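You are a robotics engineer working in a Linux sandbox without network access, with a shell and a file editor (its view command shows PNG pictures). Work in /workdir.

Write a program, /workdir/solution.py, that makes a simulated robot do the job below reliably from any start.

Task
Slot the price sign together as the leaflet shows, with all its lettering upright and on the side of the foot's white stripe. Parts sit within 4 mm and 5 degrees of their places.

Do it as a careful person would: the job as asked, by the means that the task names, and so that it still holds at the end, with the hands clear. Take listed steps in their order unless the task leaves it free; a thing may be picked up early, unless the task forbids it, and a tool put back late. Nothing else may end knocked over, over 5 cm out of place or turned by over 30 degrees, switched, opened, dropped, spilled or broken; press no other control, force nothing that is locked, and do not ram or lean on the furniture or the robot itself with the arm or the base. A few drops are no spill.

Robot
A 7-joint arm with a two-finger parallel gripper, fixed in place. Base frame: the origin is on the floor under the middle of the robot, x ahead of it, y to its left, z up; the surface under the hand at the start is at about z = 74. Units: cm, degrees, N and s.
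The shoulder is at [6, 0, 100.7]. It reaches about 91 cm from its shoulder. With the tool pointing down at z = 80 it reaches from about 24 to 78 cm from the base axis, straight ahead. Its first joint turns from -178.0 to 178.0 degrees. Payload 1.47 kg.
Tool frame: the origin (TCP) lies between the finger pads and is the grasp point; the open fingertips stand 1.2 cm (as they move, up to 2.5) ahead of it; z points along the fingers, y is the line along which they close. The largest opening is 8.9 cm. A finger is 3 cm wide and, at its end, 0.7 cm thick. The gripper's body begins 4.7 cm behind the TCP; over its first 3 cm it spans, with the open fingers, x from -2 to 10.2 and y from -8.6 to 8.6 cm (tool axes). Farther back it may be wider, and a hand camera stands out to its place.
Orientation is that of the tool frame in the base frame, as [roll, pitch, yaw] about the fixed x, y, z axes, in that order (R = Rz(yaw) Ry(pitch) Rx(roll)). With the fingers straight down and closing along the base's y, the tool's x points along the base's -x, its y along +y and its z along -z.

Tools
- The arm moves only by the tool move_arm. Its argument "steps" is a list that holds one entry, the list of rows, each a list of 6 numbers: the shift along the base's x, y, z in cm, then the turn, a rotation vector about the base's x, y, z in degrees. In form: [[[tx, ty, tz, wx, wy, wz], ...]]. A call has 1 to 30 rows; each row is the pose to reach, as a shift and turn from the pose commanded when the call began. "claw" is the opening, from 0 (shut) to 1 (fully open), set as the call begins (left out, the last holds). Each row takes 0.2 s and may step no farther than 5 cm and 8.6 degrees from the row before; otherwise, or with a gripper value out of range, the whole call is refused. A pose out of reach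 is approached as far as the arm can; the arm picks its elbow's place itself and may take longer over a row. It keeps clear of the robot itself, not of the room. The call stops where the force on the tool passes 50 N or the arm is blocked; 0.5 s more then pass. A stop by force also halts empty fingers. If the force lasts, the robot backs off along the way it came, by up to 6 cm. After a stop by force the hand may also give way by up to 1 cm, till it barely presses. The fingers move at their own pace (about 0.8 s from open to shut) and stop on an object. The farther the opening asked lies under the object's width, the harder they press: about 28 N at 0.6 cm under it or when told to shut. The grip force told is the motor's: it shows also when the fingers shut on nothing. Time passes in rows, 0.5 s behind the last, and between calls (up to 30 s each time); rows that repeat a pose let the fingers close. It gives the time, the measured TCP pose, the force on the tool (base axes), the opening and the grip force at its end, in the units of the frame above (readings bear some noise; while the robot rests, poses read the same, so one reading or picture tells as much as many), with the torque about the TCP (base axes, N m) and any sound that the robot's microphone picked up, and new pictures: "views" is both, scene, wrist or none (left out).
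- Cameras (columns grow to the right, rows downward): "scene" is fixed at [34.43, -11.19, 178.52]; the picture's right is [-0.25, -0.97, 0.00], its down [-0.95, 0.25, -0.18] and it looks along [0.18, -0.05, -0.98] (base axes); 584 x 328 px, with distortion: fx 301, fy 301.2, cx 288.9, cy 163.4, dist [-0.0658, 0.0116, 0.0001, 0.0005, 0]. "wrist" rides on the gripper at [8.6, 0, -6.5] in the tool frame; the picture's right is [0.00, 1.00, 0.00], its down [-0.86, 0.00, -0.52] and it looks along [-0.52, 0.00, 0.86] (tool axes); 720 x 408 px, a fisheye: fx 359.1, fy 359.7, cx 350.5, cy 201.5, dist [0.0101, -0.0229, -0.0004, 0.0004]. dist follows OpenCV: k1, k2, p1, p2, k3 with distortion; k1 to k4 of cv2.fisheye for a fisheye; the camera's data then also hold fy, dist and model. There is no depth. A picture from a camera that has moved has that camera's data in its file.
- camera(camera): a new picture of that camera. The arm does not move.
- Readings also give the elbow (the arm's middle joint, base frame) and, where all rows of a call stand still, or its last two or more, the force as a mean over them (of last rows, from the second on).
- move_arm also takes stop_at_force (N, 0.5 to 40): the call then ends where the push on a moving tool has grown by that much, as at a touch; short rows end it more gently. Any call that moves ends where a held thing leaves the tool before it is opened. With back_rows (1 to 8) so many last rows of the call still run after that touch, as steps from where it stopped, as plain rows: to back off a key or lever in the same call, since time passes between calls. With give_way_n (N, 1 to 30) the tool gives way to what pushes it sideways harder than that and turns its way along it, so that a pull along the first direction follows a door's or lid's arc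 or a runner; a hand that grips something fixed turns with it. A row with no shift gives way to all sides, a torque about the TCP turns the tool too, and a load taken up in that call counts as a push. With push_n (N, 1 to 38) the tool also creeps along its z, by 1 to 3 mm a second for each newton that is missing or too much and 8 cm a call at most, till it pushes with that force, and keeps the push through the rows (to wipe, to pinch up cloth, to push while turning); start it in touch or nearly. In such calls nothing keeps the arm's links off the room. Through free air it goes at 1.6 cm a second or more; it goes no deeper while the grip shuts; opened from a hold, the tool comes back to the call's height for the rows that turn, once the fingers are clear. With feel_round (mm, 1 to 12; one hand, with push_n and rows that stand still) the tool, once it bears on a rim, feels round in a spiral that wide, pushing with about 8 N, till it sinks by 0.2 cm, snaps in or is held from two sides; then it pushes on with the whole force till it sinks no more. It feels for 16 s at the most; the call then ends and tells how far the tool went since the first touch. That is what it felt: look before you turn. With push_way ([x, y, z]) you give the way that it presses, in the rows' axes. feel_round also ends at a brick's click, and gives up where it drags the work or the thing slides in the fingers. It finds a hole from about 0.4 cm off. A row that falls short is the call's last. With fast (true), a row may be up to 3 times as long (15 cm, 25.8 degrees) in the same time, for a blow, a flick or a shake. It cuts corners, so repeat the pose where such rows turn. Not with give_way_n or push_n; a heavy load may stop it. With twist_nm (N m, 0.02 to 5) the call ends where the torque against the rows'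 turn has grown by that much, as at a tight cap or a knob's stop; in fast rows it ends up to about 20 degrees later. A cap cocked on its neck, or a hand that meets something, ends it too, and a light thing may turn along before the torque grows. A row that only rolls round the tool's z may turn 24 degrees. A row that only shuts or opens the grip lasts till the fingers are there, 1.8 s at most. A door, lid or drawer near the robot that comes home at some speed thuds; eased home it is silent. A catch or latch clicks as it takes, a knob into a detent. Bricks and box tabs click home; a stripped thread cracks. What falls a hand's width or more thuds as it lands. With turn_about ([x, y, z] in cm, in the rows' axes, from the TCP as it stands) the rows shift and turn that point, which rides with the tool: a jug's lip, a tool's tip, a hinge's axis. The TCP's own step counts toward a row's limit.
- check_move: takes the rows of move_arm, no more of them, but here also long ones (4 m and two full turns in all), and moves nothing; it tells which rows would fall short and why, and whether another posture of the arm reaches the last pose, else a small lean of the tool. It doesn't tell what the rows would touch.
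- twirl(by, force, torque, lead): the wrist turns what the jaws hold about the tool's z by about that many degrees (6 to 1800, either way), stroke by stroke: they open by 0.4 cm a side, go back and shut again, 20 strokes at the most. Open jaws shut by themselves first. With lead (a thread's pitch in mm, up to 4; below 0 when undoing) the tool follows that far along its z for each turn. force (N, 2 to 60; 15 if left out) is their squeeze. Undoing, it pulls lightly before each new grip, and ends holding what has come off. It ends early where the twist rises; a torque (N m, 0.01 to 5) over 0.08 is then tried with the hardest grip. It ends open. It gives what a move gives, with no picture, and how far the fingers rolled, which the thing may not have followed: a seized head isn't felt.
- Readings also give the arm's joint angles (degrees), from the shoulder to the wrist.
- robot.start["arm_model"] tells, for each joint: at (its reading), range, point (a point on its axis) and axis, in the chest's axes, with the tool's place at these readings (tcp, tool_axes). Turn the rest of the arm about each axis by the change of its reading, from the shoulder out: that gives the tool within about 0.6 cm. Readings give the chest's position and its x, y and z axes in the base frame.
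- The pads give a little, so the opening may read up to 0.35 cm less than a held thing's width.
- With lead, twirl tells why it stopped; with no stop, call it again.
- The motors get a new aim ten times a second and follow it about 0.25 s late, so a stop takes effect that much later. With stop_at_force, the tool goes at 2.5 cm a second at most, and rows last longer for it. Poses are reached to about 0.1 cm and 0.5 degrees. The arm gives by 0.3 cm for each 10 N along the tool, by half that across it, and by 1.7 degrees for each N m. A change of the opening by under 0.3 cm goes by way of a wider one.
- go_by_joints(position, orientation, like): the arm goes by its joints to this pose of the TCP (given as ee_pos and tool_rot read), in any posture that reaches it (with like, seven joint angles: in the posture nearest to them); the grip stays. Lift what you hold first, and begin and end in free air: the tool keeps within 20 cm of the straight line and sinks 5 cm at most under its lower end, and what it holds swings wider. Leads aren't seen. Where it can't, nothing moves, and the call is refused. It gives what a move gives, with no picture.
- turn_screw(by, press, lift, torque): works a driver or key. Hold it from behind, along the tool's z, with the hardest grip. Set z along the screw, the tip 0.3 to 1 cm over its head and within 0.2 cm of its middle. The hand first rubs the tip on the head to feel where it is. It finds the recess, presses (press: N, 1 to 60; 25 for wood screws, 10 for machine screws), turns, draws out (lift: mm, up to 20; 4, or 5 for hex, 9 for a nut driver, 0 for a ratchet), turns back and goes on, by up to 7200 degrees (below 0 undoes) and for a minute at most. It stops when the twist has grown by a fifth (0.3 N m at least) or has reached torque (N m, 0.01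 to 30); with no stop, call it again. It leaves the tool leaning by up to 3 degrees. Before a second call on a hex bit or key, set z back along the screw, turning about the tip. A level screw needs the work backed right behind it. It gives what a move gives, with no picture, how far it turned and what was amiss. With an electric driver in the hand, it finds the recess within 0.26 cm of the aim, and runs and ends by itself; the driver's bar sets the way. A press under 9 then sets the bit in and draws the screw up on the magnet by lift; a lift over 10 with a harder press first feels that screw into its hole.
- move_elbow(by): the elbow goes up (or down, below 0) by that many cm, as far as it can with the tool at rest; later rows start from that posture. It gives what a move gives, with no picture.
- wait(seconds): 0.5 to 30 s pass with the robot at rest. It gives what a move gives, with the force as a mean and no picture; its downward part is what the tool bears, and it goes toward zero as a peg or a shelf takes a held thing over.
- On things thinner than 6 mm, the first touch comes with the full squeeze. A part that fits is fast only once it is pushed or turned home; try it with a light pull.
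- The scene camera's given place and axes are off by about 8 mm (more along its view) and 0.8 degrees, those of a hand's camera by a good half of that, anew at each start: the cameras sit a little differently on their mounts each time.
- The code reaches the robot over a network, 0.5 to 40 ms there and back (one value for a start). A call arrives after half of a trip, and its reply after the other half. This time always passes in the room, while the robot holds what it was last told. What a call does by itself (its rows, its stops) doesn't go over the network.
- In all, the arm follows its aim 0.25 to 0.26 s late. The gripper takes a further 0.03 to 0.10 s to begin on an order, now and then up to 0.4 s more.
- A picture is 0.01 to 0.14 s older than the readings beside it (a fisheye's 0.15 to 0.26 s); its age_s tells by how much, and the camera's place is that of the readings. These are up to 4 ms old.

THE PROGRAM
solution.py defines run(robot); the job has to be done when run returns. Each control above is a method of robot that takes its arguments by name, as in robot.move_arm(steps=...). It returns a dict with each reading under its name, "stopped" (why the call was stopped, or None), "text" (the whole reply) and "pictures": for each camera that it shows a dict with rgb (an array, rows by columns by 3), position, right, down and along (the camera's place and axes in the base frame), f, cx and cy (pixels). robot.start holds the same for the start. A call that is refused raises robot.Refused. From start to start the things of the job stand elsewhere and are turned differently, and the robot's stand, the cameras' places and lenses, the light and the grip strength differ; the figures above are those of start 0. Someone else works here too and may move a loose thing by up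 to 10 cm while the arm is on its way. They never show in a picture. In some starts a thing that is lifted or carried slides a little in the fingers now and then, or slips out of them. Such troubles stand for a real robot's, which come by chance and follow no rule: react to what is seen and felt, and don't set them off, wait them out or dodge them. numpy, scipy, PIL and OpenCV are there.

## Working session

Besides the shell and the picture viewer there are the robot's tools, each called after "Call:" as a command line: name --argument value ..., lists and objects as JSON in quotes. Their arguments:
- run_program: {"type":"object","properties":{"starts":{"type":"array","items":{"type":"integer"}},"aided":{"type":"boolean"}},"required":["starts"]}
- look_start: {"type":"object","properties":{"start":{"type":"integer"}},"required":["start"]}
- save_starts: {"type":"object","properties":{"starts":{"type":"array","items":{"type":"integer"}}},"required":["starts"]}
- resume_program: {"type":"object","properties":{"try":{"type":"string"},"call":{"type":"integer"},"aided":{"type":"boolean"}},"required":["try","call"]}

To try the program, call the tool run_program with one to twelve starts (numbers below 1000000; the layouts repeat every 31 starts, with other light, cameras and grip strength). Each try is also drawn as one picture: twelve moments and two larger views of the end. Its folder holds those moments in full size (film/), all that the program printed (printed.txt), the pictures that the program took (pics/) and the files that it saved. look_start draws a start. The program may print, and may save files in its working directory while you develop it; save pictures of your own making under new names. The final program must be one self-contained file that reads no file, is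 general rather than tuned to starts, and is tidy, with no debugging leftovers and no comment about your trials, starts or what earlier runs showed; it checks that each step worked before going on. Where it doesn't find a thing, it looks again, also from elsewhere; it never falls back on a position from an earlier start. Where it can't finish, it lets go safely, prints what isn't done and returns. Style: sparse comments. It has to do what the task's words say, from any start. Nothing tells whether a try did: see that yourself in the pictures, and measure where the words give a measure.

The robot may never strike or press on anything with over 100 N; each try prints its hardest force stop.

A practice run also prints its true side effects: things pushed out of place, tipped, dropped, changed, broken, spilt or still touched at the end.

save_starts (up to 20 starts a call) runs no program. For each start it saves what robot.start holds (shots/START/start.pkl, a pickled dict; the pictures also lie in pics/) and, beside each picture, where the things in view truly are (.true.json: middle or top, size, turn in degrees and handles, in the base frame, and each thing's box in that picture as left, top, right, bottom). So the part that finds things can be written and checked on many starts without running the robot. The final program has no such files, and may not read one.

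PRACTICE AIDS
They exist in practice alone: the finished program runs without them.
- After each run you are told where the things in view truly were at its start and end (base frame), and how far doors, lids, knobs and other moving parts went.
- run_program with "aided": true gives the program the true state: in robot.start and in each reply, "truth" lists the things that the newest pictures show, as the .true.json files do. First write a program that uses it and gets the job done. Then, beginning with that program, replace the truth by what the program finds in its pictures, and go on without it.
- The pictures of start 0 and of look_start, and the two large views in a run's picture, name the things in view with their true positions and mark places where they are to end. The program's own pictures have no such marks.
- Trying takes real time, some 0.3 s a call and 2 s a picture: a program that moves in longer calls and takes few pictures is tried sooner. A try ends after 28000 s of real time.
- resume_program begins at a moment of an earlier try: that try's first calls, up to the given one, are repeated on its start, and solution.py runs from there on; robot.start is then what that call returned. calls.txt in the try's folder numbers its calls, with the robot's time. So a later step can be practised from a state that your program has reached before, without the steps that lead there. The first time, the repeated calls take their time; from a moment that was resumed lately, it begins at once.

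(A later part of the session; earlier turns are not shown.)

```bash
cd /workdir && cat src/f_plan.py
```

```text
Grip = namedtuple("Grip", "pose width cost seats")
Plan = namedtuple("Plan", "cost grip rock opening joints")


class Goal(namedtuple("Goal", "place foot depth", defaults=(None, 0.0))):
    """A place on the foot, with the depth of its socket, or else a pose on the table."""

    @property
    def pose(self):
        return self.foot.pose @ self.place if self.foot else self.place


def hand_at(heading, lean, x, z):
    return turn("z", heading) @ shift(x, 0, z) @ turn("y", lean) @ DOWN


def grips_from_above(part):
    size = 2 * part.shape.half
    if part.kind == "header":
        for heading, lean, x in itertools.product((0, 180), (0, 15, 30), (0, -4, 4)):
            yield Grip(hand_at(heading, lean, x, 1.8), size[1], lean / 20 + abs(x), x == 0)
    if part.kind in BAYS:
        for heading, lean in itertools.product((0, 180), (0, 12)):
            yield Grip(hand_at(heading, lean, 0, 3.1), size[1], lean / 8, True)
    if part.kind == "price":
        for heading, lean in itertools.product((90, 270), (0, 20, 35)):
            yield Grip(hand_at(heading, lean, 0, 1.9), size[0], lean / 40, False)


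def grips_along(part, frame):
    """Grips from the frame's -x side. A slanted hand can turn a part from lying to standing on end, and back."""
    depth, width, length = 2 * part.shape.half @ abs(frame[:3, :3])
    end = 4.0 if part.kind == "header" else length / 2 - 0.9
    for lean, shallow, z in itertools.product((45, 55, 35, 15, 0, -25), (0, 0.9), (0.7, 2.2, 4.0, 6.0, -2.5, -5.0)):
        if abs(z) > end or shallow and depth < 2:
            continue
        seats = part.kind == "upright" and lean > 30 and 0 < z < 5 and not shallow
        pose = frame @ hand_at(0, lean - 90, min(depth - 0.2, 2.6) - shallow - depth / 2 - finger_drop(width, lean), z)
        yield Grip(pose, width, 0.6 * (lean != 45) + 0.7 * abs(z - 0.7) + 2 * (not seats) + 2 * shallow, seats)


@functools.lru_cache(maxsize=None)
def grips(part):
    """Poses of the tool in the part's frame; with some of them the part can't go into the sign."""
    frames = [part.shape.lengthwise @ end @ turn("z", roll) for end in (ALONE, DOWN) for roll in (0, 90, 180, 270)]
    if part.kind == "price":
        frames += [way @ turn("z", 90) for way in LOOKALIKES]
    return list(grips_from_above(part)) + [grip for frame in frames for grip in grips_along(part, frame)]


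def stages(part):
    """The attitudes in which the part rests on the table, by how many grips they are from the sign."""
    if part.kind == "upright":
        return [[turn("y", 90) @ turn("z", roll) for roll in (0, 90, 180, 270)]]
    return [[ALONE], [turn("y", 90), turn("y", -90)], [turn("x", angle) for angle in (90, -90, 180)]]


def suits(part, attitude, grip):
    """Whether the hand comes from above and clears the table when the part rests in this attitude."""
    tool = shift(z=abs(attitude[2, :3]) @ part.shape.half) @ attitude @ grip.pose
    points, radii = hand_points(grip.width + 1.3)
    return tool[2, 2] < -0.5 and (apply(tool, points)[:, 2] - radii).min() > 0.1


def rockings(part, pose, grip, boxes):
    """Ways to close on the part, the easiest first: (how that turns it, cost, opening).

    For more reach, the closing fingers can tip a standing part a little or swivel a lying one.
    """
    yield ALONE, 0, min(8.8, grip.width + 2.4)
    yield ALONE, 1.2, grip.width + 1.3
    if part.kind != "upright" and grip.seats and pose[2, 2] > 0.99:
        for angle in (-5, 5, -9, 9):
            yield shift(z=-1.8) @ turn("x", angle) @ shift(z=1.8), abs(angle) / 5, grip.width + 2.6
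    elif (pose @ grip.pose)[2, 2] < -0.5 and abs(pose[2, :3]) @ part.shape.half < 2:
        for angle in (-10, 10, -18, 18, -30, 30, -42, 42):
            rock = shift(*grip.pose[:3, 3]) @ spin(pose[2, :3] * angle) @ shift(*-grip.pose[:3, 3])
            opening = min(8.8, grip.width + max(2.6, abs(angle) / 7))
            points, radii = hand_points(opening)
            if (gap_to(apply(pose @ rock, part.shape.edges[::4, 0]), 0, boxes) > 0.5
                    and gap_to(apply(rock @ grip.pose, points), radii, [(ALONE, part.shape.half)]) > 0.2):
                yield rock, abs(angle) / 10, opening


def seat_goals(part, foot, place):
    top = FOOT.half[2] + 2 * UPRIGHT.half[2] + TENON
    depth = top - place[2, 3] + part.shape.half[2] if part.kind in BAYS else TENON
    return [Goal(place @ way, foot, depth) for way in (LOOKALIKES if part.kind == "upright" else [ALONE])]


def stop_short(part, goal, tool):
    """How far above its seat a slat has to be let go, because the hand doesn't fit between the uprights."""
    if not goal.foot or part.kind not in BAYS:
        return 0.0
    tenon_tops = goal.pose[2, 3] - part.shape.half[2] + goal.depth
    return max(0.0, tenon_tops - 6.0 + 5 * norm(tool[:2, 2]) - tool[2, 3])


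class Planner:
    def __init__(self, arm, scene):
        self.arm, self.scene = arm, scene

    def awkwardness(self, tool, lift, opening, boxes):
        """Cost of having the hand at this pose and this much above it; inf if it can't be there."""
        slack = min(self.arm.slack(tool), self.arm.slack(shift(z=lift) @ tool)) if tool[2, 2] < -0.5 else 0
        if slack < 0.3:
            return np.inf
        points, radii = hand_points(opening)
        points = apply(tool, points)
        lowest = (points[:, 2] - radii).min() - self.scene.camera.table
        if lowest < 0.1 or self.arm.depth_at_back(points, radii) > 0:
            return np.inf
        gap = gap_to(points, radii, boxes)
        return np.inf if gap < 0.1 else 2 * max(0, 1.2 - gap) + max(0, 1.8 - slack) + max(0, slack - 38) / 3

    def goal_cost(self, part, goal, hand, width):
        tool = goal.pose @ hand
        short = stop_short(part, goal, tool)
        boxes = [] if goal.foot and part.kind in BAYS else self.scene.boxes(part)
        return self.awkwardness(shift(z=short) @ tool, goal.depth + 0.6 - short, width + 1.4, boxes)

    def choose_goal(self, part, goals, hand, width):
        """The easiest of these goals with this hold: (cost, goal, joints above it)."""
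        best = np.inf, None, None
        rough = sorted(((self.goal_cost(part, goal, hand, width), goal) for goal in goals), key=lambda g: g[0])
        for cost, goal in rough[:6]:
            if cost < best[0]:
                joints, strain = self.arm.posture(shift(z=goal.depth + 0.6) @ goal.pose @ hand, self.scene.boxes(part))
                best = min(best, (cost + strain, goal, joints), key=lambda option: option[0])
        return best

    def holds(self, part, goals, among):
        """Those of the grips with which the part can be brought to one of the goals, that cost included."""
        for grip in among:
            cost = min([self.goal_cost(part, goal, grip.pose, grip.width)
                        for goal in goals if grip.seats or not goal.foot], default=np.inf)
            if cost < np.inf:
                yield grip._replace(cost=grip.cost + cost)

    def picks(self, part, pose, among):
        """Plans, still without a posture, for taking the part from this pose with these grips."""
        boxes = self.scene.boxes(part)
        for grip in among:
            best, (points, radii) = Plan(np.inf, grip, None, None, None), hand_points(grip.width + 0.3)
            for rock, cost, opening in rockings(part, pose, grip, boxes):
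                if cost > best.cost + 0.2:
                    break
                tool = pose @ rock @ grip.pose
                cost += self.awkwardness(tool, 1.5, opening, boxes)
                if cost < best.cost and gap_to(apply(tool, points), radii, boxes) > -0.1:
                    best = Plan(cost, grip, rock, opening, None)
            if best.cost < np.inf:
                yield best._replace(cost=best.cost + grip.cost)

    def plan(self, part, goals):
        """The easiest way to take the part so that it can be brought to one of these goals, or None."""
        best, boxes = None, self.scene.boxes(part)
        plans = self.picks(part, part.pose, self.holds(part, goals, grips(part)))
        for plan in sorted(plans, key=lambda plan: plan.cost)[:20]:
            if best and plan.cost > best.cost:
                break
            tool = part.pose @ plan.rock @ plan.grip.pose
            points, radii = hand_points(plan.opening)
            if min(gap_to(apply(pose, points), radii, boxes) for pose in self.arm.ladder(tool)) > 0:
                joints, strain = self.arm.posture(tool, boxes)
                cost = plan.cost + strain + self.choose_goal(part, goals, plan.grip.pose, plan.grip.width)[0]
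                if cost < (best.cost if best else np.inf):
                    best = plan._replace(cost=cost, joints=joints)
        return best

    def spots(self, part, near, attitudes, keep_clear=()):
        """Free places on the table where the part can be set down in these attitudes, the handiest first."""
        table, boxes, found = self.scene.camera.table, self.scene.boxes(part) + list(keep_clear), []
        length = abs(attitudes[0][0, :3]) @ part.shape.boxes[-1]
        for x, y, yaw in grid(np.arange(38.0, 66, 4), np.arange(-44.0, 20, 4), np.arange(0, 360, 30)):
            line = apply(shift(x, y, table + 1) @ turn("z", yaw), grid(np.linspace(-length, length, 9), [0], [0]))
            gap = gap_to(line, 1.5, boxes) if self.on_free_table(line) else 0
            if gap > 3:
                found.append((max(0, 8 - gap) + norm([x, y] - near[:2, 3]) / 15 + abs(np.hypot(x, y) - 52) / 10, x, y, yaw))
        for (_, x, y, yaw), attitude in itertools.product(sorted(found)[:240], attitudes):
            yield Goal(shift(x, y, table + abs(attitude[2, :3]) @ part.shape.half) @ turn("z", yaw) @ attitude)

    def staging(self, part, goals):
        """The part and spots to set it down, as far on its way to the goals as one grip gets it; or None."""
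        at_hand = [plan.grip for plan in self.picks(part, part.pose, grips(part))]
        for attitudes in stages(part) if at_hand else ():
            onward = [grip for grip in grips(part) if any(suits(part, attitude, grip) for attitude in attitudes)]
            onward = sorted(self.holds(part, goals[::1 + len(goals) // 12], onward), key=lambda grip: grip.cost)[:8]
            goals = first(60, (spot for spot in self.spots(part, part.pose, attitudes)
                               if any(plan.cost < onward[0].cost + 2 for plan in self.picks(part, spot.pose, onward))))
            spots = first(24, (spot for spot in goals if any(self.holds(part, [spot], at_hand))))
            if spots and self.plan(part, spots):
                return part, spots
        return None

    def clearing(self, part):
        """A loose part close beside this one and spots to set it aside, or None."""
        rim = apply(part.pose, part.shape.edges[:, 0])
        for other in self.scene.known:
            if other is not part and other.loose and gap_to(rim, 0, other.boxes) < 2.5:
                spots = first(24, self.spots(other, other.pose, stages(other)[0]))
                if self.plan(other, spots):
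                    return other, spots
        return None

    def shove(self, part):
        """How shut fingers can push a hemmed-in part to where it can be gripped: tool pose and step, or None."""
        boxes, table, middle = self.scene.boxes(part), self.scene.camera.table, part.pose[:3, 3]
        rim, axis = apply(part.pose, part.shape.edges[:, 0]), (part.pose @ part.shape.lengthwise)[:3, 2]
        least = [min(0.3, gap_to(rim, 0, [box]) - 0.15) for box in boxes]

        def effort(step):
            return min([plan.cost for plan in self.picks(part, shift(*step) @ part.pose, grips(part))], default=np.inf)

        blocked, enough = set(), min(8, effort(np.zeros(3)) - 1)
        for distance, side in itertools.product(np.arange(2.0, 23, 2), (0, 180, 90, 270)):
            way = turn("z", heading_of(axis) + side)[:3, 0]
            step, extent = way * distance, ((middle - rim) @ way).max()
            swept = np.vstack([rim + step - way * back for back in np.arange(0, 2, 0.25)])
            if side in blocked or any(gap_to(swept, gap, [box]) < 0 for box, gap in zip(boxes, least)):
                blocked.add(side)
                continue
            if not self.on_free_table(np.array([middle + step + way * extent])) or effort(step) > enough:
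                continue
            height = middle[2] - extent * axis[2] * (axis @ way) - 0.3
            for heading, lean, lift in itertools.product((0, 180, 90, 270), (0, 25), (0, 0.3)):
                hand = hand_at(heading_of(way) + heading, lean, 0, 0)
                tips = apply(hand, box_corners((1.5, 0.7, 0)) + [0, 0, finger_reach(0)])
                point = middle - way * (extent + 0.7 + (tips @ way).max())
                tool = shift(*point[:2], max(height, table + 0.25) + lift - tips[:, 2].min()) @ hand
                path = [shift(*(step + 0.7 * way) * k) @ tool for k in np.linspace(0, 1, 8)]
                if (all(self.awkwardness(pose, 6, 0, boxes) < np.inf for pose in path)
                        and all(gap_to(apply(pose, hand_points(0)[0]), hand_points(0)[1], boxes + part.boxes) > 0
                                for pose in self.arm.ladder(tool))
                        and self.arm.follow(self.arm.posture(tool, boxes)[0], path) is not None):
                    return tool, step + 0.7 * way
        return None

    def on_free_table(self, points):
        """Whether the first look round showed bare table, or only the sign's own parts, at these points."""
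        cells = np.round((points[:, :2] - [AREA_X[0], AREA_Y[0]]) / CELL).astype(int)
        inside = ((cells >= 0) & (cells < self.scene.free.shape)).all()
        return inside and self.scene.free[cells[:, 0], cells[:, 1]].all()

    def viewpoint(self, point, azimuths, slant, distance):
        """The easiest pose from which the camera looks at the point, heading along one of these azimuths."""
        best, options = (np.inf, None, None), []
        for azimuth, roll in itertools.product(azimuths, range(0, 360, 45)):
            eye = shift(*point) @ turn("z", azimuth) @ turn("y", 180 - slant) @ turn("z", roll)
            for extra in range(0, 21, 2):
                tool = eye @ shift(z=-distance - extra) @ inv(EYE)
                if self.arm.headroom(tool) > 0:
                    break
            if (self.arm.slack(tool) > 2 and tool[2, 2] < -0.3 and norm(tool[:2, 3]) > 28
                    and self.arm.depth_at_back(*self.arm.outline(tool)) < 0):
                options.append((extra / 10 + 0.4 * abs(np.sin(np.radians(roll))) + apart(tool, self.arm.tool)[1] / 150, tool))
        for cost, tool in sorted(options, key=lambda option: option[0])[:10]:
            if cost < best[0]:
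                joints, strain = self.arm.posture(tool, self.scene.boxes())
                best = min(best, (cost + strain, tool, joints), key=lambda option: option[0])
        return best[1:]
```

```bash
cd /workdir && cat src/g_job.py; cat dev/rec.py
```

```text
WIDE = 8.9
TOURS = (
    (((60, 14, 118), 0, 31), ((58, -34, 118), 0, 31), ((55, -36, 106), -90, 0), ((50, 10, 106), 70, 0)),
    (((44, 20, 112), 30, 35), ((64, -10, 112), 0, 31), ((42, -40, 112), -40, 35), ((40, -8, 114), -70, 20)),
    (((56, 0, 124), -90, 31), ((52, -46, 114), -20, 25), ((52, 28, 114), 40, 25)),
)
SETBACKS_PER_STEP, SETBACKS_IN_ALL = 7, 24


class Job:
    def __init__(self, robot):
        self.camera = Camera()
        self.arm, self.scene = Arm(robot, self.camera), Scene(self.camera)
        self.planner = Planner(self.arm, self.scene)
        self.held = self.hold = self.seen_hold = self.width = None
        self.faults = set()
        slats = [([slat], shift(BAYS[slat.kind], 0, FOOT.half[2] + (2 * (i // 2) + 1) * slat.shape.half[2]))
                 for i, slat in enumerate(self.scene.slats)]
        self.steps = [(self.scene.uprights, shift(x, 0, FOOT.half[2] + UPRIGHT.half[2])) for x in MORTISES]
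        self.steps += slats + [([self.scene.header], shift(z=FOOT.half[2] + 2 * UPRIGHT.half[2] + HEADER.half[2]))]

    @property
    def steps_left(self):
        return [(parts, place) for parts, place in self.steps if not any(part.place is place for part in parts)]

    # Looking

    @property
    def screens(self):
        return [(self.arm.tool @ self.hold, half) for half in self.held.shape.boxes[:2]] if self.held else []

    def look_from(self, position, heading, lean):
        tool = turn("z", heading + 180) @ turn("y", lean) @ DOWN
        tool = self.arm.within_reach(placed(tool, position - tool[:3, :3] @ EYE[:3, 3]), 3)
        if self.scene.free is not None:
            tool = self.arm.within_reach(shift(z=max(0.0, 0.5 - self.arm.headroom(tool))) @ tool, 3)
        joints = self.arm.posture(tool)[0]
        return [] if joints is None else [self.arm.travel(tool, joints, WIDE, look=True)]

    def look_at(self, point, azimuths, slant, distance):
        tool, joints = self.planner.viewpoint(point, azimuths, slant, distance)
        return [] if tool is None else [self.arm.travel(tool, joints, None if self.held else WIDE, look=True)]

    def look_round(self, point):
        return [view for side, slant in ((90, 32), (0, 32), (-90, 32), (180, 20))
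                for view in self.look_at(point, heading_of(point) + side + np.array([0, -25, 25]), slant, 28)]

    def survey(self):
        """Look round till every part is found."""
        scene = self.scene
        for tour in TOURS:
            views = [view for stop in tour for view in self.look_from(*stop)]
            if scene.free is None:
                scene.get_bearings(views)
            lost = scene.update(views, [part for part in scene.parts if part.place is None])
            if scene.free is None and scene.foot.pose is not None:
                above = [min(scene.foot.pose[0, 3], 66), scene.foot.pose[1, 3], self.camera.table + 21]
                scene.calibrate(views + self.look_from(above, 70, 31) + self.look_from(above, -70, 31), (0.6, 0.3))
                lost = scene.update(views, lost)
                scene.chart_table(views)
            scene.read_facings(views)
            for part in lost:
                if scene.free is not None and part.loose and (part.last_pose is not None or tour is TOURS[-1]):
                    self.track_down(part, views)
            note('survey', [(p.name[:8], None if p.pose is None else (p.pose[:3, 3], round(heading_of(p.pose[:2, 0])))) for p in scene.parts])
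            note('mount', self.camera.mount[:3, 3], turn_between(ALONE, self.camera.mount), self.camera.table)
            if all(part.pose is not None or part.kind == "rest" for part in lost):
                return
        if scene.foot.pose is None:
            raise Trouble("the foot is not to be found")

    def track_down(self, part, views):
        """Look closely wherever these views show the lost part's colour."""
        scene = self.scene
        for point in Traces(views, part.shape.colour, scene.known, scene.free).places(part):
            note('trace of', part.name, point)
            close = self.look_round(point)
            if len(close) > 1:
                scene.find_any_way(part, close, point)
            if part.pose is not None:
                return scene.read_facings(close)

    def read_facing(self, part):
        for aside, way in itertools.product((0, 35), (0, 180)):
            if part.facing_known or abs(part.pose[2, 1]) > 0.7:
                return
            front = heading_of(part.pose[:2, 1] * np.sign(part.pose[:2, 1] @ part.pose[:2, 3]))
            views = self.look_at(part.pose[:3, 3], [front + way + aside, front + way - aside - 15], 38, 26)
            if views and not self.scene.confirm(part, views):
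                raise Trouble(f"the {part.name} is no longer where it was")
            self.scene.read_facings(views)

    def see_held(self, view, hold):
        """Fit the held part, which may have slid out between the pads."""
        best, boxes = None, self.scene.boxes()
        for reach, out in ((0, 0), (0.5, 0.3), (0.5, 1.0), (0.5, 1.7)):
            fit = Fit([(self.held.shape, ALONE)], view.tool @ shift(z=out) @ hold, [view],
                      (0.3, 0.15, 0.5, 0.3, 0.2, 0.3), reach, boxes, view.tool)
            best = fit if best is None or fit.match > best.match + 0.1 else best
            if best.match > 0.8:
                break
        note('held', self.held.name, (inv(view.tool) @ best.pose - hold)[:3, 3], f'{best.seen:.0f} {best.match:.2f} {best.tint:.2f}')
        return placed(hold, apply(inv(view.tool), best.pose[:3, 3])) if best.good else hold

    def check_hold(self, view):
        """Follow the held part if it has slid in the fingers."""
        if abs(self.arm.opening - self.width) > 0.35:
            raise Trouble(f"the {self.held.name} has slipped")
        slid = (self.see_held(view, self.seen_hold) - self.seen_hold)[:3, 3]
        slid *= abs(slid) > ([0.1, np.inf, 0.1] if self.held.kind == "upright" else [0.35, np.inf, 0.2])
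        if slid.any(): note('SLID', slid)
        self.hold, self.seen_hold = shift(*slid) @ self.hold, shift(*slid) @ self.seen_hold
        self.arm.load = apply(self.hold, self.held.shape.corners)

    def find_sign(self):
        foot, before = self.scene.foot, self.scene.foot.pose
        views = self.look_at(before[:3, 3], range(0, 360, 45), 15, 40)
        if not views or self.scene.update(views, [foot], self.screens):
            self.scene.put(foot, before)
            raise Trouble("the foot is no longer where it was")

    # Taking and putting

    def approach(self, part, goals):
        """Plan a grip and check the part from above it, again if the part has moved. None if there is no grip."""
        arm = self.arm
        for _ in range(3):
            plan, planned = self.planner.plan(part, goals), part.pose
            if plan is None:
                break
            note('plan', part.name, round(plan.cost, 2), plan.grip.pose[:3, 2], plan.grip.pose[:3, 3], turn_between(ALONE, plan.rock), plan.opening, plan.joints)
            tool = part.pose @ plan.rock @ plan.grip.pose
            back, up = (0, 8) if tool[2, 2] > -0.85 else (7, 19) if part.kind == "header" else (0, 6.5)
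            lookout = arm.within_reach(shift(*tool[:2, 0] * back, up) @ tool, min(2.0, arm.slack(tool)))
            view = arm.travel(lookout, plan.joints, plan.opening, look=True)
            if view.pose[2, 2] > -0.5 or not self.scene.confirm(part, [view]):
                if not self.scene.confirm(part, self.look_round(part.pose[:3, 3])):
                    raise Trouble(f"the {part.name} is no longer where it was")
                arm.travel(lookout, plan.joints, plan.opening)
            distance, angle = apart(planned, part.pose)
            note('hover', part.pose[:3, 3] - planned[:3, 3], angle)
            if distance < 0.5 and angle < 3:
                break
        return plan

    def take(self, part, goals):
        """Pick the part up with a hold that suits one of the goals; False if there is no such hold."""
        arm = self.arm
        for _ in range(2):
            plan = self.approach(part, goals)
            if plan is None:
                return False
            pose = part.pose @ plan.rock
            tool, up = pose @ plan.grip.pose, pose[:3, :3] @ part.pose[2, :3]
            above = arm.within_reach(shift(*4 * up) @ tool, 0.3)
            arm.ease(above)
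            if arm.feel(arm.aim @ inv(above) @ tool, 4) and apart(arm.tool, tool)[0] > 0.25:
                arm.move(above)
                raise Trouble(f"the fingers met something on the way to the {part.name}")
            view = arm.grip(0, look=True)
            excess = arm.opening - plan.grip.width
            if abs(excess) < (0.1 if part.kind == "upright" else 0.15 + 0.03 * plan.grip.width):
                self.held, self.width, part.pose = part, arm.opening, None
                self.hold = self.squared(inv(arm.tool) @ pose)
                self.seen_hold = self.see_held(view, self.hold)
                arm.load = apply(self.hold, part.shape.corners)
                self.set_ceiling()
                arm.slide(1.5 * up, pace=1)
                return True
            arm.grip(plan.opening)
            arm.move(above)
            if part.kind != "upright" or abs(excess) > 0.3:
                break
            # Only its width tells which of an upright's faces is up.
            part.pose = part.pose @ turn("z", 90)
        raise Trouble(f"the fingers did not get the {part.name} squarely")

    @staticmethod
    def squared(hold):
        """The hold as the closed pads force it: centred between them and flat against them."""
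        axis = hold[:3, abs(hold[1, :3]).argmax()]
        hold = spin(np.degrees(np.cross(axis, [0, np.sign(axis[1]), 0]))) @ hold
        return shift(y=-hold[1, 3]) @ hold

    def set_ceiling(self):
        tops = [apply(part.pose, part.shape.corners)[:, 2].max() for part in self.scene.known]
        self.arm.ceiling = max([TABLE + CLUTTER] + [top + 2.5 for top in tops])

    def lookout(self, goal, joints):
        """A pose beside the socket's mouth from which the held part doesn't hide the sign."""
        arm = self.arm
        tool = arm.within_reach(shift(z=goal.depth + 3) @ goal.pose @ inv(self.hold), 0.5)
        ways = [-tool[:2, 2]] if self.held.kind == "upright" else [goal.pose[:2, 1], -goal.pose[:2, 1]]
        for way in sorted(ways, key=lambda way: way @ tool[:2, 3]) if goal.foot else ():
            path = [shift(*way / norm(way) * step) @ tool for step in (3, 5.5, 8)]
            if (arm.slack(path[-1]) > 0.5 and arm.follow(joints, path + arm.ladder(path[-1])) is not None
                    and arm.depth_at_back(*arm.outline(path[-1])) < 0
                    and all(gap_to(*arm.outline(pose), self.scene.boxes()) > 0.8 for pose in path)):
                return path[-1]
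        return tool

    def sight(self, goals, again):
        """Go to the easiest of the goals and check the hold and the sign from beside it."""
        arm, scene = self.arm, self.scene
        for attempt in range(2):
            _, goal, joints = self.planner.choose_goal(self.held, goals, inv(self.hold), self.width)
            if goal is None:
                raise Trouble(f"the {self.held.name} can't be brought to its place")
            lookout = self.lookout(goal, joints)
            if again and not attempt and apart(arm.tool, lookout)[0] < 15 and apart(arm.tool, lookout)[1] < 30:
                view = arm.move(placed(lookout, [*arm.aim[:2, 3], lookout[2, 3]]), lookout, look=True)
            else:
                view = arm.travel(lookout, joints, look=True)
            self.check_hold(view)
            if not goal.foot:
                break
            fit = scene.fit(scene.foot, [view], 0.3, screens=self.screens)
            note('sign', fit.change, f'{fit.seen:.0f} {fit.match:.2f} {fit.tint:.2f}')
            if fit.good and (again or attempt or apart(scene.foot.pose, fit.pose)[0] > 0.25):
                scene.put(scene.foot, fit.pose)
            if fit.good or attempt:
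                break
            self.find_sign()
        return goal

    def put(self, goals):
        """Carry the held part to the easiest of the goals, lower it in and let go."""
        step = 0.22 if self.held.kind in BAYS else 0.4
        for attempt, (x, y) in enumerate([(0, 0), (0, 0), (0, 1), (0, -1), (1, 0), (-1, 0)]):
            goal = self.sight(goals, attempt > 0)
            try:
                if self.lower(goal._replace(place=shift(x * step, y * step) @ goal.place)):
                    return self.let_go(goal)
            except Trouble:
                # What slips out over its socket may well have slid home.
                if goal.foot and "left the tool" in (self.arm.stopped or ""):
                    return self.let_go(goal)
                raise
        raise Trouble(f"the {self.held.name} would not go in")

    def lower(self, goal):
        """Feel the held part down into its socket; False, and raised again, if it stays on the rim or misses."""
        arm, seat = self.arm, goal.pose @ inv(self.hold)
        above, short = shift(z=goal.depth + 0.6) @ seat, stop_short(self.held, goal, seat)
        caught = goal.depth - TENON - 1 if goal.foot and self.held.kind in BAYS else 1.2
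        arm.ease(above)
        weight, height, halts = arm.force[2], goal.depth + 0.6, []
        while height > -1 and len(halts) < 6 and not (len(halts) > 2 and halts[-3] - halts[-1] < 0.04):
            if goal.depth and height > goal.depth + 0.2:
                arm.slide((0, 0, -1.3), guard=3.5, pace=0.25)
            elif height > short + 1.2:
                arm.slide((0, 0, short + 0.7 - height), guard=4, pace=0.35)
            else:
                arm.slide((0, 0, (short or -1.2) - height), guard=5 if goal.foot else 2.5, pace=0.3, rest=2 * bool(short))
            height = arm.tool[2, 3] - seat[2, 3]
            note('lower', arm.tool[:3, 3] - seat[:3, 3], arm.force, bool(arm.stopped))
            if height < short + 0.25 and (arm.stopped or short):
                return True
            if arm.stopped:
                halts.append(height)
                arm.slide((0, 0, -0.3), rest=3)
                note('  push', arm.force)
                arm.slide((*np.clip(arm.force[:2] * 0.05, -0.15, 0.15), 0.15), rest=1)
        if -1 < height < caught:
            return True
        arm.slide((0, 0, 0.9), pace=0.5, rest=4)
        if arm.force[2] < weight - 2:
            note('WEDGED', arm.force)
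            arm.slide((0, 0, -0.9), pace=0.3)
            return True
        arm.slide((0, 0, above[2, 3] + 1 - arm.aim[2, 3]))
        return False

    def let_go(self, goal):
        arm, part = self.arm, self.held
        arm.grip(min(8.8, self.width + (1.2 if part.kind in BAYS and goal.foot else 2.4)))
        self.held, arm.load = None, np.zeros((0, 3))
        self.scene.put(part, goal.pose)
        self.set_ceiling()
        arm.slide((0, 0, 4), pace=1.5)
< truncated lines 283-306 >
...er place, and find it again."""
        arm, push = self.arm, self.planner.shove(part)
        if push is None:
            raise Trouble(f"the {part.name} is out of reach")
        tool, step = push
        note('shove', part.name, tool[:3, 3], tool[:3, 2], step)
        arm.travel(shift(z=3) @ tool, opening=0)
        if not arm.feel(tool, 3, pace=0.4) or apart(arm.tool, tool)[0] < 0.4:
            arm.feel(shift(*step) @ arm.aim, 5 if part.kind != "header" else 9, pace=0.5)
            arm.slide(-0.5 * step / norm(step))
        arm.slide((0, 0, 3), pace=1.5)
        part.pose, part.last_pose = None, shift(*step) @ part.pose
        self.survey()

    # The foot

    def sign_cost(self, pose):
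        """How awkward the steps that are left would be with the foot at this pose."""
        worst, foot = 0, Part("foot", FOOT, "foot", pose)
        for (part, *_), place in self.steps_left[::-1]:
            usual = [grip for grip in grips(part) if grip.seats and grip.cost < 2 and suits(part, part.shape.at_rest, grip)]
            holds = self.planner.holds(part, seat_goals(part, foot, place), usual)
            worst = max(worst, min([grip.cost for grip in holds], default=np.inf))
            if worst == np.inf:
                break
        return worst

    def hook(self, foot, side):
        """The tool with a finger corner at the mouth of each of the two close mortises."""
        return foot @ shift(BAYS["price"], 0, FOOT.half[2]) @ hand_at(side, 45, 0, 0) @ shift(1.5, 0, -finger_reach(6.7))

    def foot_moves(self, boxes):
        """Poses to which the foot can be drawn with nothing in its way, the nearest first."""
        foot = self.scene.foot.pose
        toward = heading_of(self.arm.shoulder - foot[:3, 3])
        rim = FOOT.edges[FOOT.edges[:, 0, 2] == FOOT.half[2], 0][::2] * [1, 1, 0]
        least = min(1.2, gap_to(apply(foot, rim), 0, boxes) - 0.3)
        moves = grid(np.arange(2.0, 24, 1.5), (0, -25, 25, -50, 50, -85, 85, 180), (0, -12, 12, -25, 25))
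        for distance, way, yaw in sorted(moves, key=lambda move: move[0] + abs(move[2]) / 5):
            step = (turn("z", toward + way) @ shift(distance))[:3, 3]
            path = [shift(*step * k) @ foot @ turn("z", yaw * k) for k in (0.25, 0.5, 0.75, 1)]
            if (self.arm.slack(path[-1] @ shift(7.75, 0, 24) @ DOWN) > -3
                    and self.planner.on_free_table(apply(path[-1], rim * 0.8))
                    and all(gap_to(apply(pose, rim), least, boxes) > 0 for pose in path)):
                yield path[-1]

    def better_foot_pose(self, boxes):
        for pose in self.foot_moves(boxes):
            way = pose[:3, 3] - self.scene.foot.pose[:3, 3]
            if self.sign_cost(shift(*-1.5 * way / norm(way)) @ pose) < 0.2 and self.sign_cost(pose) < 0.2:
                return pose
        return None

    def draw_foot(self, target):
        scene, arm, foot = self.scene, self.arm, self.scene.foot
        note('drag to', target[:3, 3], heading_of(target[:2, 0]))
        before, boxes = foot.pose, scene.boxes(foot)
        side = min((90, -90), key=lambda side: sum(
            self.planner.awkwardness(self.hook(pose, side), 2, 6.7, boxes) + arm.posture(self.hook(pose, side))[1]
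            for pose in (before, target)))
        view = arm.travel(arm.within_reach(shift(z=12) @ self.hook(before, side), 1), opening=6.7, look=True)
        if not scene.confirm(foot, [view]) or apart(before, foot.pose)[0] > 1:
            raise Trouble("the foot is no longer where it was")
        above = shift(z=0.8) @ self.hook(foot.pose, side)
        arm.ease(above)
        arm.slide((0, 0, -2.2), guard=3, pace=0.4)
        if arm.stopped and arm.tool[2, 3] < above[2, 3] - 1.3:
            arm.grip(5.7)
            grasp = arm.aim
            arm.move(target @ inv(foot.pose) @ arm.aim, guard=20, pace=0.6)
            scene.put(foot, arm.tool @ inv(grasp) @ foot.pose)
            arm.grip(6.7)
        arm.slide((0, 0, 3))
        self.find_sign()

    def make_foot_handy(self):
        """Draw the empty foot to where the arm can reach every place on it."""
        scene = self.scene
        for _ in range(4):
            if self.sign_cost(scene.foot.pose) < 0.6:
                return
            target = self.better_foot_pose(scene.boxes(scene.foot))
            if target is not None:
                self.draw_foot(target)
                continue
            target = self.better_foot_pose(scene.boxes(scene.foot, scene.header))
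            if target is None:
                return
            spots = self.planner.spots(scene.header, scene.header.pose, [ALONE], [(target, FOOT.half + 2)])
            self.set_aside(scene.header, first(40, spots))

    # The steps

    def fetch(self, parts, place):
        """End with one of these parts in the hand, held so that it can go to its place."""
        scene, planner = self.scene, self.planner
        goals = seat_goals(parts[0], scene.foot, place)

        def effort(part):
            plan, gap = planner.plan(part, goals), gap_to(apply(part.pose, part.shape.edges[:, 0]), 0, scene.foot.boxes)
            return gap > 0.5, (plan.cost if plan else 99) + gap / 10

        for _ in range(7):
            loose = [part for part in parts if part.loose and part.pose is not None]
            if not loose:
                raise Trouble(f"the {parts[0].name} is not to be found")
            part = min(loose, key=effort) if loose[1:] else loose[0]
            self.read_facing(part)
            if part.facing_known and self.take(part, goals):
                return goals
            move = planner.staging(part, goals) or planner.clearing(part)
            if move:
                self.set_aside(*move)
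            else:
                self.shove(part)
        raise Trouble(f"the {parts[0].name} can't be taken the right way round")

    def install(self):
        if not self.scene.seated:
            self.make_foot_handy()
            # From the far mortise to the near one, so that no upright stands in the way of the next.
            toward = apply(inv(self.scene.foot.pose), self.arm.shoulder)[0]
            self.steps[:3] = sorted(self.steps[:3], key=lambda step: step[1][0, 3] * toward)
        parts, place = self.steps_left[0]
        goals = self.fetch(parts, place)
        part = self.held
        self.put(goals)
        part.place, part.checked = place, False
        self.scene.put(self.scene.foot, self.scene.foot.pose)

    def press(self, part, seen):
        """Press the part down with shut fingers; an upright is first pinched straight by its tenon."""
        arm, foot, pinch = self.arm, self.scene.foot.pose, part.kind == "upright"
        top = placed(foot, [*part.pose[:2, 3], seen[2, 3] + part.shape.half[2] + 0.5])
        across = 90 * (pinch and abs(seen[:3, 2] @ foot[:3, 0]) > abs(seen[:3, 2] @ foot[:3, 1]))
        tools = [top @ hand_at(across + heading, lean, 0, finger_drop(0, lean))
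                 for lean in ((0,) if part.kind in BAYS else (0, 25)) for heading in (0, 180)]
        lift = shift(z=arm.ceiling - top[2, 3])
        options = [(*arm.posture(lift @ tool), tool) for tool in tools if arm.depth_at_back(*arm.outline(tool)) < 0]
        joints, _, tool = min(options, key=lambda option: option[1], default=(None, 0, None))
        note('press', part.name, across, joints)
        if joints is None:
            return
        arm.travel(lift @ tool, joints, 4 * pinch)
        if not arm.feel(tool, 5, pace=0.35):
            arm.grip(0)
            arm.feel(shift(z=-3) @ tool, 8, pace=0.3)
            arm.grip(4 * pinch)
        arm.move(lift @ tool, pace=1.5)

    def mend(self, part):
        """Look closely at a doubtful part and press it home. A new one that is well out of place is loose again."""
        scene = self.scene
        for presses_left in (2, 1, 0):
            views = self.look_round(part.pose[:3, 3])
            if not scene.confirm(scene.foot, views):
                raise Trouble("the foot is no longer where it was")
            misfit, seen = scene.misfit(part, views)
            note('MEND', part.name, misfit)
            if misfit < 1 or seen is None or not presses_left:
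                break
            self.press(part, seen)
        if misfit > 2.5 and not part.checked:
            part.place, part.pose = None, seen
            raise Trouble(f"the {part.name} is not in its place")
        if misfit > 1 and not part.checked:
            self.faults.add(part)

    def check(self):
        """See that the newest part sits home and that the uprights still stand straight."""
        scene, foot, views = self.scene, self.scene.foot, []
        doubtful = [part for part in scene.seated if not part.checked or part.kind == "upright" and self.steps_left]
        for slant, asides in ((40, (0, -25, 25)), (28, (-45, 45))):
            if doubtful:
                azimuths = heading_of(foot.pose[:2, 1]) + grid((0, 180), asides).sum(1)
                views += self.look_at(apply(foot.pose, np.array([0, 0, 8.0])), azimuths, slant, 32)
                if scene.confirm(foot, views):
                    note('foot', foot.pose[:3, 3], round(heading_of(foot.pose[:2, 0]), 1))
                    doubtful = [part for part in doubtful if scene.misfit(part, views)[0] > 0.8]
        for part in doubtful:
            self.mend(part)
        for part in scene.seated:
            part.checked = True

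    def run(self):
        setbacks, unsure = [], True
        while self.steps_left or not self.scene.header.checked:
            try:
                if unsure:
                    self.free_hand()
                    self.survey()
                    unsure = False
                if all(part.checked for part in self.scene.seated):
                    self.install()
                else:
                    self.check()
            except (Trouble, self.arm.robot.Refused) as trouble:
                note(">> Trouble:", trouble)
                unsure = True
                setbacks.append(sum(part.checked for part in self.scene.seated))
                if setbacks.count(setbacks[-1]) > SETBACKS_PER_STEP or len(setbacks) > SETBACKS_IN_ALL:
                    return self.give_up(trouble)
        for part in self.faults:
            print(f"Not done: the {part.name} may not sit fully home.")

    def give_up(self, trouble):
        for action in (self.free_hand, self.free_hand, self.arm.rise):
            with contextlib.suppress(Trouble, self.arm.robot.Refused):
                action()
        missing = [parts[0].name for parts, _ in self.steps_left]
        print(f"Not done: {trouble}. Missing from the sign: {', '.join(missing) or 'nothing, but it is unchecked'}.")


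def run(robot):
    Job(robot).run()


CAP = 1500
DROP = [('upright', 'lift|lift|way|over'), ('blue name slat|red name slat|red price slat|yellow name slat', 'lift|lift|lift|end|over')]


class _Abort(BaseException):
    pass


class _Rec:
    def __init__(s, robot):
        import time
        s.r = robot; s.start = robot.start; s.Refused = robot.Refused; s.log = [('start', {}, robot.start)]; s.t0 = time.time()
        s.rng = np.random.default_rng(int(abs(sum(robot.start['joint angles'])) * 1000 + abs(robot.start['ee_pos'][0]) * 77777)); s.job = None; s.todo = None
    def hook(s, name, kw):
        job = s.job
        if not DROP or job is None or job.held is None: return None
        if s.todo is None:
            s.todo = [dict(name=s.rng.choice(k.split('|')), where=s.rng.choice(w.split('|')), skip=int(s.rng.integers(3)) if k == 'upright' else 0, last=None) for k, w in DROP]
            note('>> test drops', s.todo)
        for t in s.todo:
            if t['name'] != job.held.name: continue
            if t['last'] is not job.held: t['last'] = job.held; t['skip'] -= 1
            if t['skip'] >= 0: continue
            zero = [[[0.0] * 6]]
            if t['where'] == 'lift' and name == 'move_arm' and kw['steps'][0][-1][2] > 8:
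                rows = kw['steps'][0]; k = int(s.rng.integers(1, len(rows)))
                s.r.move_arm(steps=[rows[:k]])
                s.r.move_arm(steps=[[[*s.rng.normal(size=2) * 0.6, 0.5, *s.rng.uniform(-4, 4, 3)]]])
            elif t['where'] in ('way', 'end') and name == 'go_by_joints':
                goal = np.array(kw['like']); mid = job.arm.joints + (goal - job.arm.joints) * (s.rng.uniform(0.15, 0.8) if t['where'] == 'way' else 1)
                T = job.arm.forward(mid)[0]
                try: s.r.go_by_joints(position=T[:3, 3].tolist(), orientation=Rotation.from_matrix(T[:3, :3]).as_euler('xyz', degrees=True).tolist(), like=mid.tolist())
                except s.Refused: continue
            elif t['where'] == 'over' and name == 'move_arm' and 'stop_at_force' in kw:
                s.r.move_arm(steps=[[[*s.rng.normal(size=2) * 1.2, 1.0, *s.rng.uniform(-3, 3, 3)]]])
            else: continue
            s.todo.remove(t); note('>> TEST DROP', t['name'], t['where'])
            s.r.move_arm(steps=zero, claw=float(min(1, (job.width + 2) / 8.88)))
            r = s.r.move_arm(steps=zero, claw=0.0)
            r['stopped'] = 'the held thing left the tool; the commanded pose is now the measured one'
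            return r
    def __getattr__(s, name):
        def call(**kw):
            try:
                r = s.hook(name, kw) or getattr(s.r, name)(**kw)
            except s.Refused as e:
                s.log.append((name, kw, str(e))); note('   #', name, 'REFUSED', e); raise
            s.log.append((name, kw, r))
            if 'ee_pos' in r:
                s.clock = r['clock']
                snd = [l for l in r['text'].split('\n') if l.startswith(('sound', 'heard', 'micro'))]
                note('   #%d %.1f' % (len(s.log) - 1, r['clock']), name[:4], r['ee_pos'], r['tool_rot'], [int(v) for v in r['joint angles']], 'F', r.get('mean force', r['force']), 'w', r['gripper_width'], 'PIC' if r.get('pictures') else '', (r['stopped'] or '')[:60], snd or '')
                if r['clock'] > CAP: raise _Abort()
            return r
        return call
    def save(s):
        import pickle, time
        for _, _, r in s.log:
            if isinstance(r, dict):
                for p in (r.get('pictures') or {}).values():
                    if isinstance(p['rgb'], np.ndarray): p['rgb'] = cv2.imencode('.png', p['rgb'])[1].tobytes()
        pickle.dump(s.log, open('log.pkl', 'wb'))
        open('trace.txt', 'w').write('\n'.join(_notes) + '\n')
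        _print('calls', len(s.log), 'real', round(time.time() - s.t0), 'cpu', round(time.process_time()), 'troubles', sum(n.startswith('>> Trouble') for n in _notes))


_notes = []
_print = print


def note(*a):
    _notes.append(' '.join(str(x) for x in a))


def print(*a):
    note('>>', *a); _print(*a)


def run(robot):
    np.set_printoptions(precision=2, suppress=True, linewidth=200)
    rec = _Rec(robot)
    try:
        rec.job = Job(rec)
        rec.job.run()
    except _Abort:
        print('ABORTED by the dev cap')
    finally:
        rec.save()
```

```bash
cd /workdir && sed -n 142,170p src/d_arm.py; echo ------; sed -n 275,312p src/g_job.py; cat dev/lib.py; cat dev/show.py; ls runs | tail -30
```

```text
            options["claw"] = float(np.clip(opening / 8.88, 0, 1))
        if look:
            options["views"] = "wrist"
        reply = self.read(self.robot.move_arm(steps=[[[float(v) for v in row] for row in rows]], **options))
        return View(self.camera, reply["pictures"]["wrist"], self.tool, self.opening) if look else None

    def move(self, *path, guard=None, rest=0, opening=None, look=False, pace=4.5):
        """Go straight through these poses. With a guard (N) a touch ends the move, else it is trouble."""
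        poses, start = [], self.aim
        for last, pose in zip((start,) + path, path):
            distance, angle = apart(last, pose)
            count = max(1, int(np.ceil(max(distance / pace, angle / 8))))
            poses += [between(last, pose, k / count) for k in range(1, count + 1)]
        poses += [path[-1]] * (2 if look else rest)
        view, options = None, {"stop_at_force": guard} if guard else {}
        while poses:
            batch, poses = poses[:30], poses[30:]
            rows = [np.r_[p[:3, 3] - self.aim[:3, 3], turn_between(self.aim, p)] for p in batch]
            self.aim = batch[-1]
            view = self.send(rows, opening, look and not poses, **options)
            if self.stopped and guard and "changed by as much" in self.stopped:
                way = (path[-1] - start)[:3, 3]
                self.aim = between(start, path[-1], (self.tool - start)[:3, 3] @ way / (way @ way))
                break
            if self.stopped:
                raise Trouble("the arm was stopped: " + self.stopped)
        return view

    def feel(self, pose, guard, pace=4.5):
------

    def let_go(self, goal):
        arm, part = self.arm, self.held
        arm.grip(min(8.8, self.width + (1.2 if part.kind in BAYS and goal.foot else 2.4)))
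        self.held, arm.load = None, np.zeros((0, 3))
        self.scene.put(part, goal.pose)
        self.set_ceiling()
        arm.slide((0, 0, 4), pace=1.5)

    def set_aside(self, part, spots):
        if not self.take(part, spots):
            raise Trouble(f"the {part.name} is out of reach")
        self.put(spots)

    def free_hand(self):
        """Set down whatever is still in the hand."""
        arm, part = self.arm, self.held
        if not part:
            return
        arm.grip(0)
        if arm.opening < 0.3:
            self.held, arm.load = None, np.zeros((0, 3))
            return
        self.width, hand = arm.opening, inv(self.hold)
        spots = (spot for attitudes in stages(part) for spot in self.planner.spots(part, arm.tool, attitudes))
        spots = first(16, (spot for spot in spots if self.planner.goal_cost(part, spot, hand, self.width) < 3))
        goal = self.sight(spots + [Goal(part.last_pose)], False)
        arm.move(shift(z=-1.5) @ goal.pose @ inv(self.hold), guard=3, pace=0.4)
        self.let_go(Goal(placed(goal.pose, apply(arm.tool, self.hold[:3, 3]))))

    def shove(self, part):
        """Push a part that the fingers can't get round to a freer place, and find it again."""
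        arm, push = self.arm, self.planner.shove(part)
        if push is None:
            raise Trouble(f"the {part.name} is out of reach")
        tool, step = push
        note('shove', part.name, tool[:3, 3], tool[:3, 2], step)
        arm.travel(shift(z=3) @ tool, opening=0)
import glob,pickle,sys,os
exec(''.join(open(f).read() for f in sorted(glob.glob('/workdir/src/[a-y]*.py'))))
np.set_printoptions(precision=2,suppress=True,linewidth=170)
def oldviews(d,cam):
    out=[]
    for s in pickle.load(open(d+'/shots.pkl','rb')):
        T=shift(*s['p']); T[:3,:3]=s['R']; out.append(View(cam,s['pic'],T,s['w']))
    return out
def yawof(T): return np.degrees(np.arctan2(T[1,0],T[0,0]))
def draw(v,fits,scale=1):
    im=cv2.resize(np.clip(v.rgb,0,255).astype('u1')[...,::-1],None,fx=scale,fy=scale,interpolation=cv2.INTER_CUBIC).copy()
    for fit in fits:
        for f in fit.found:
            if f['view'] is not v: continue
            m,_,P=misses(f,fit.pose)
            for u,mm,w in zip(v.project(P),m,f['weight']):
                cv2.circle(im,tuple(int(k) for k in np.round((u+.5)*scale-.5)),0 if scale<2 else 1,(0,255,0) if abs(mm)<1 and w>0 else (255,0,255),-1)
    return im
from mont import mont
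def loadlog(d):
    log=pickle.load(open(d+'/log.pkl','rb'))
    for _,_,r in log:
        if isinstance(r,dict):
            for p in (r.get('pictures') or {}).values():
                if isinstance(p['rgb'],bytes): p['rgb']=cv2.imdecode(np.frombuffer(p['rgb'],'u1'),1)
    return log
def toolof(r):
    T=shift(*r['ee_pos']); T[:3,:3]=Rotation.from_euler('xyz',r['tool_rot'],degrees=True).as_matrix(); return T
def logviews(d,cam,start=False):
    out=[]
    for n,(name,kw,r) in enumerate(loadlog(d)):
        if isinstance(r,dict) and 'wrist' in (r.get('pictures') or {}) and 'ee_pos' in r and (start or n):
            v=View(cam,r['pictures']['wrist'],toolof(r),r['gripper_width']); v.n=n; out.append(v)
    return out
def note(*a): print(*a)
def calib(run):
    """camera + scene after the first survey, cached"""
    f=f'../runs/{run}/calib.pkl'
    cam=Camera(); V=logviews('../runs/'+run,cam); sc=Scene(cam)
    if os.path.exists(f):
        d=pickle.load(open(f,'rb')); cam.__dict__.update(d[0])
        for p,(pose,k) in zip(sc.parts,d[1]): p.pose,p.facing_known=pose,k
        sc.free=d[2]
    else:
        v=V[:4]; sc.get_bearings(v); lost=sc.update(v,list(sc.parts)); sc.calibrate(V[:6],(0.6,0.3)); sc.update(v,lost); sc.chart_table(v); sc.read_facings(v)
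        pickle.dump((cam.__dict__,[(p.pose,p.facing_known) for p in sc.parts],sc.free),open(f,'wb'))
    return cam,sc,{v.n:v for v in V}
from lib import *
d=sys.argv[1]; L=loadlog('../runs/'+d); ims=[]
for n in map(int,sys.argv[2].split(',')):
    im=L[n][2]['pictures']['wrist']['rgb'][...,::-1].copy(); cv2.putText(im,str(n),(5,25),0,.8,(0,255,255),2); ims.append(im)
mont(ims,2,'../v/a.png',float(sys.argv[3]) if len(sys.argv)>3 else 1)
017_start2
018_start2
019_start16
019_start2
020_start1
020_start14
020_start19
020_start2
020_start22
020_start24
020_start26
020_start28
021_start0
021_start11
021_start22
021_start3
021_start5
021_start6
021_start7
021_start9
022_start10
022_start12
022_start13
022_start15
022_start16
022_start19
022_start22
022_start4
022_start7
022_start8
```

```bash
cd /workdir; grep -n '>>\|SLID\|WEDGED\|any way\|trace of' runs/022_start19/trace.txt | cut -c1-200 | head -50
```

```text
40:>> test drops [{'name': np.str_('upright'), 'where': np.str_('way'), 'skip': 2, 'last': None}, {'name': np.str_('yellow name slat'), 'where': np.str_('over'), 'skip': 0, 'last': None}]
123:>> TEST DROP upright way
125:>> Trouble: the arm was stopped: the held thing left the tool; the commanded pose is now the measured one
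135:trace of upright [ 72.4 -34.   74.5]
142:any way upright [ 71.6  -32.44  75.11] [ 0.01  1.   -0.  ] 0.86 lying 0.89 4
158:SLID [ 0.   -0.    0.11]
340:>> TEST DROP yellow name slat over
368:>> Trouble: the yellow name slat is not in its place
397:>> Trouble: the yellow name slat is not to be found
426:>> Trouble: the yellow name slat is not to be found
455:>> Trouble: the yellow name slat is not to be found
484:>> Trouble: the yellow name slat is not to be found
513:>> Trouble: the yellow name slat is not to be found
542:>> Trouble: the yellow name slat is not to be found
571:>> Trouble: the yellow name slat is not to be found
572:>> Not done: the yellow name slat is not to be found. Missing from the sign: yellow name slat, yellow price slat, header.
```

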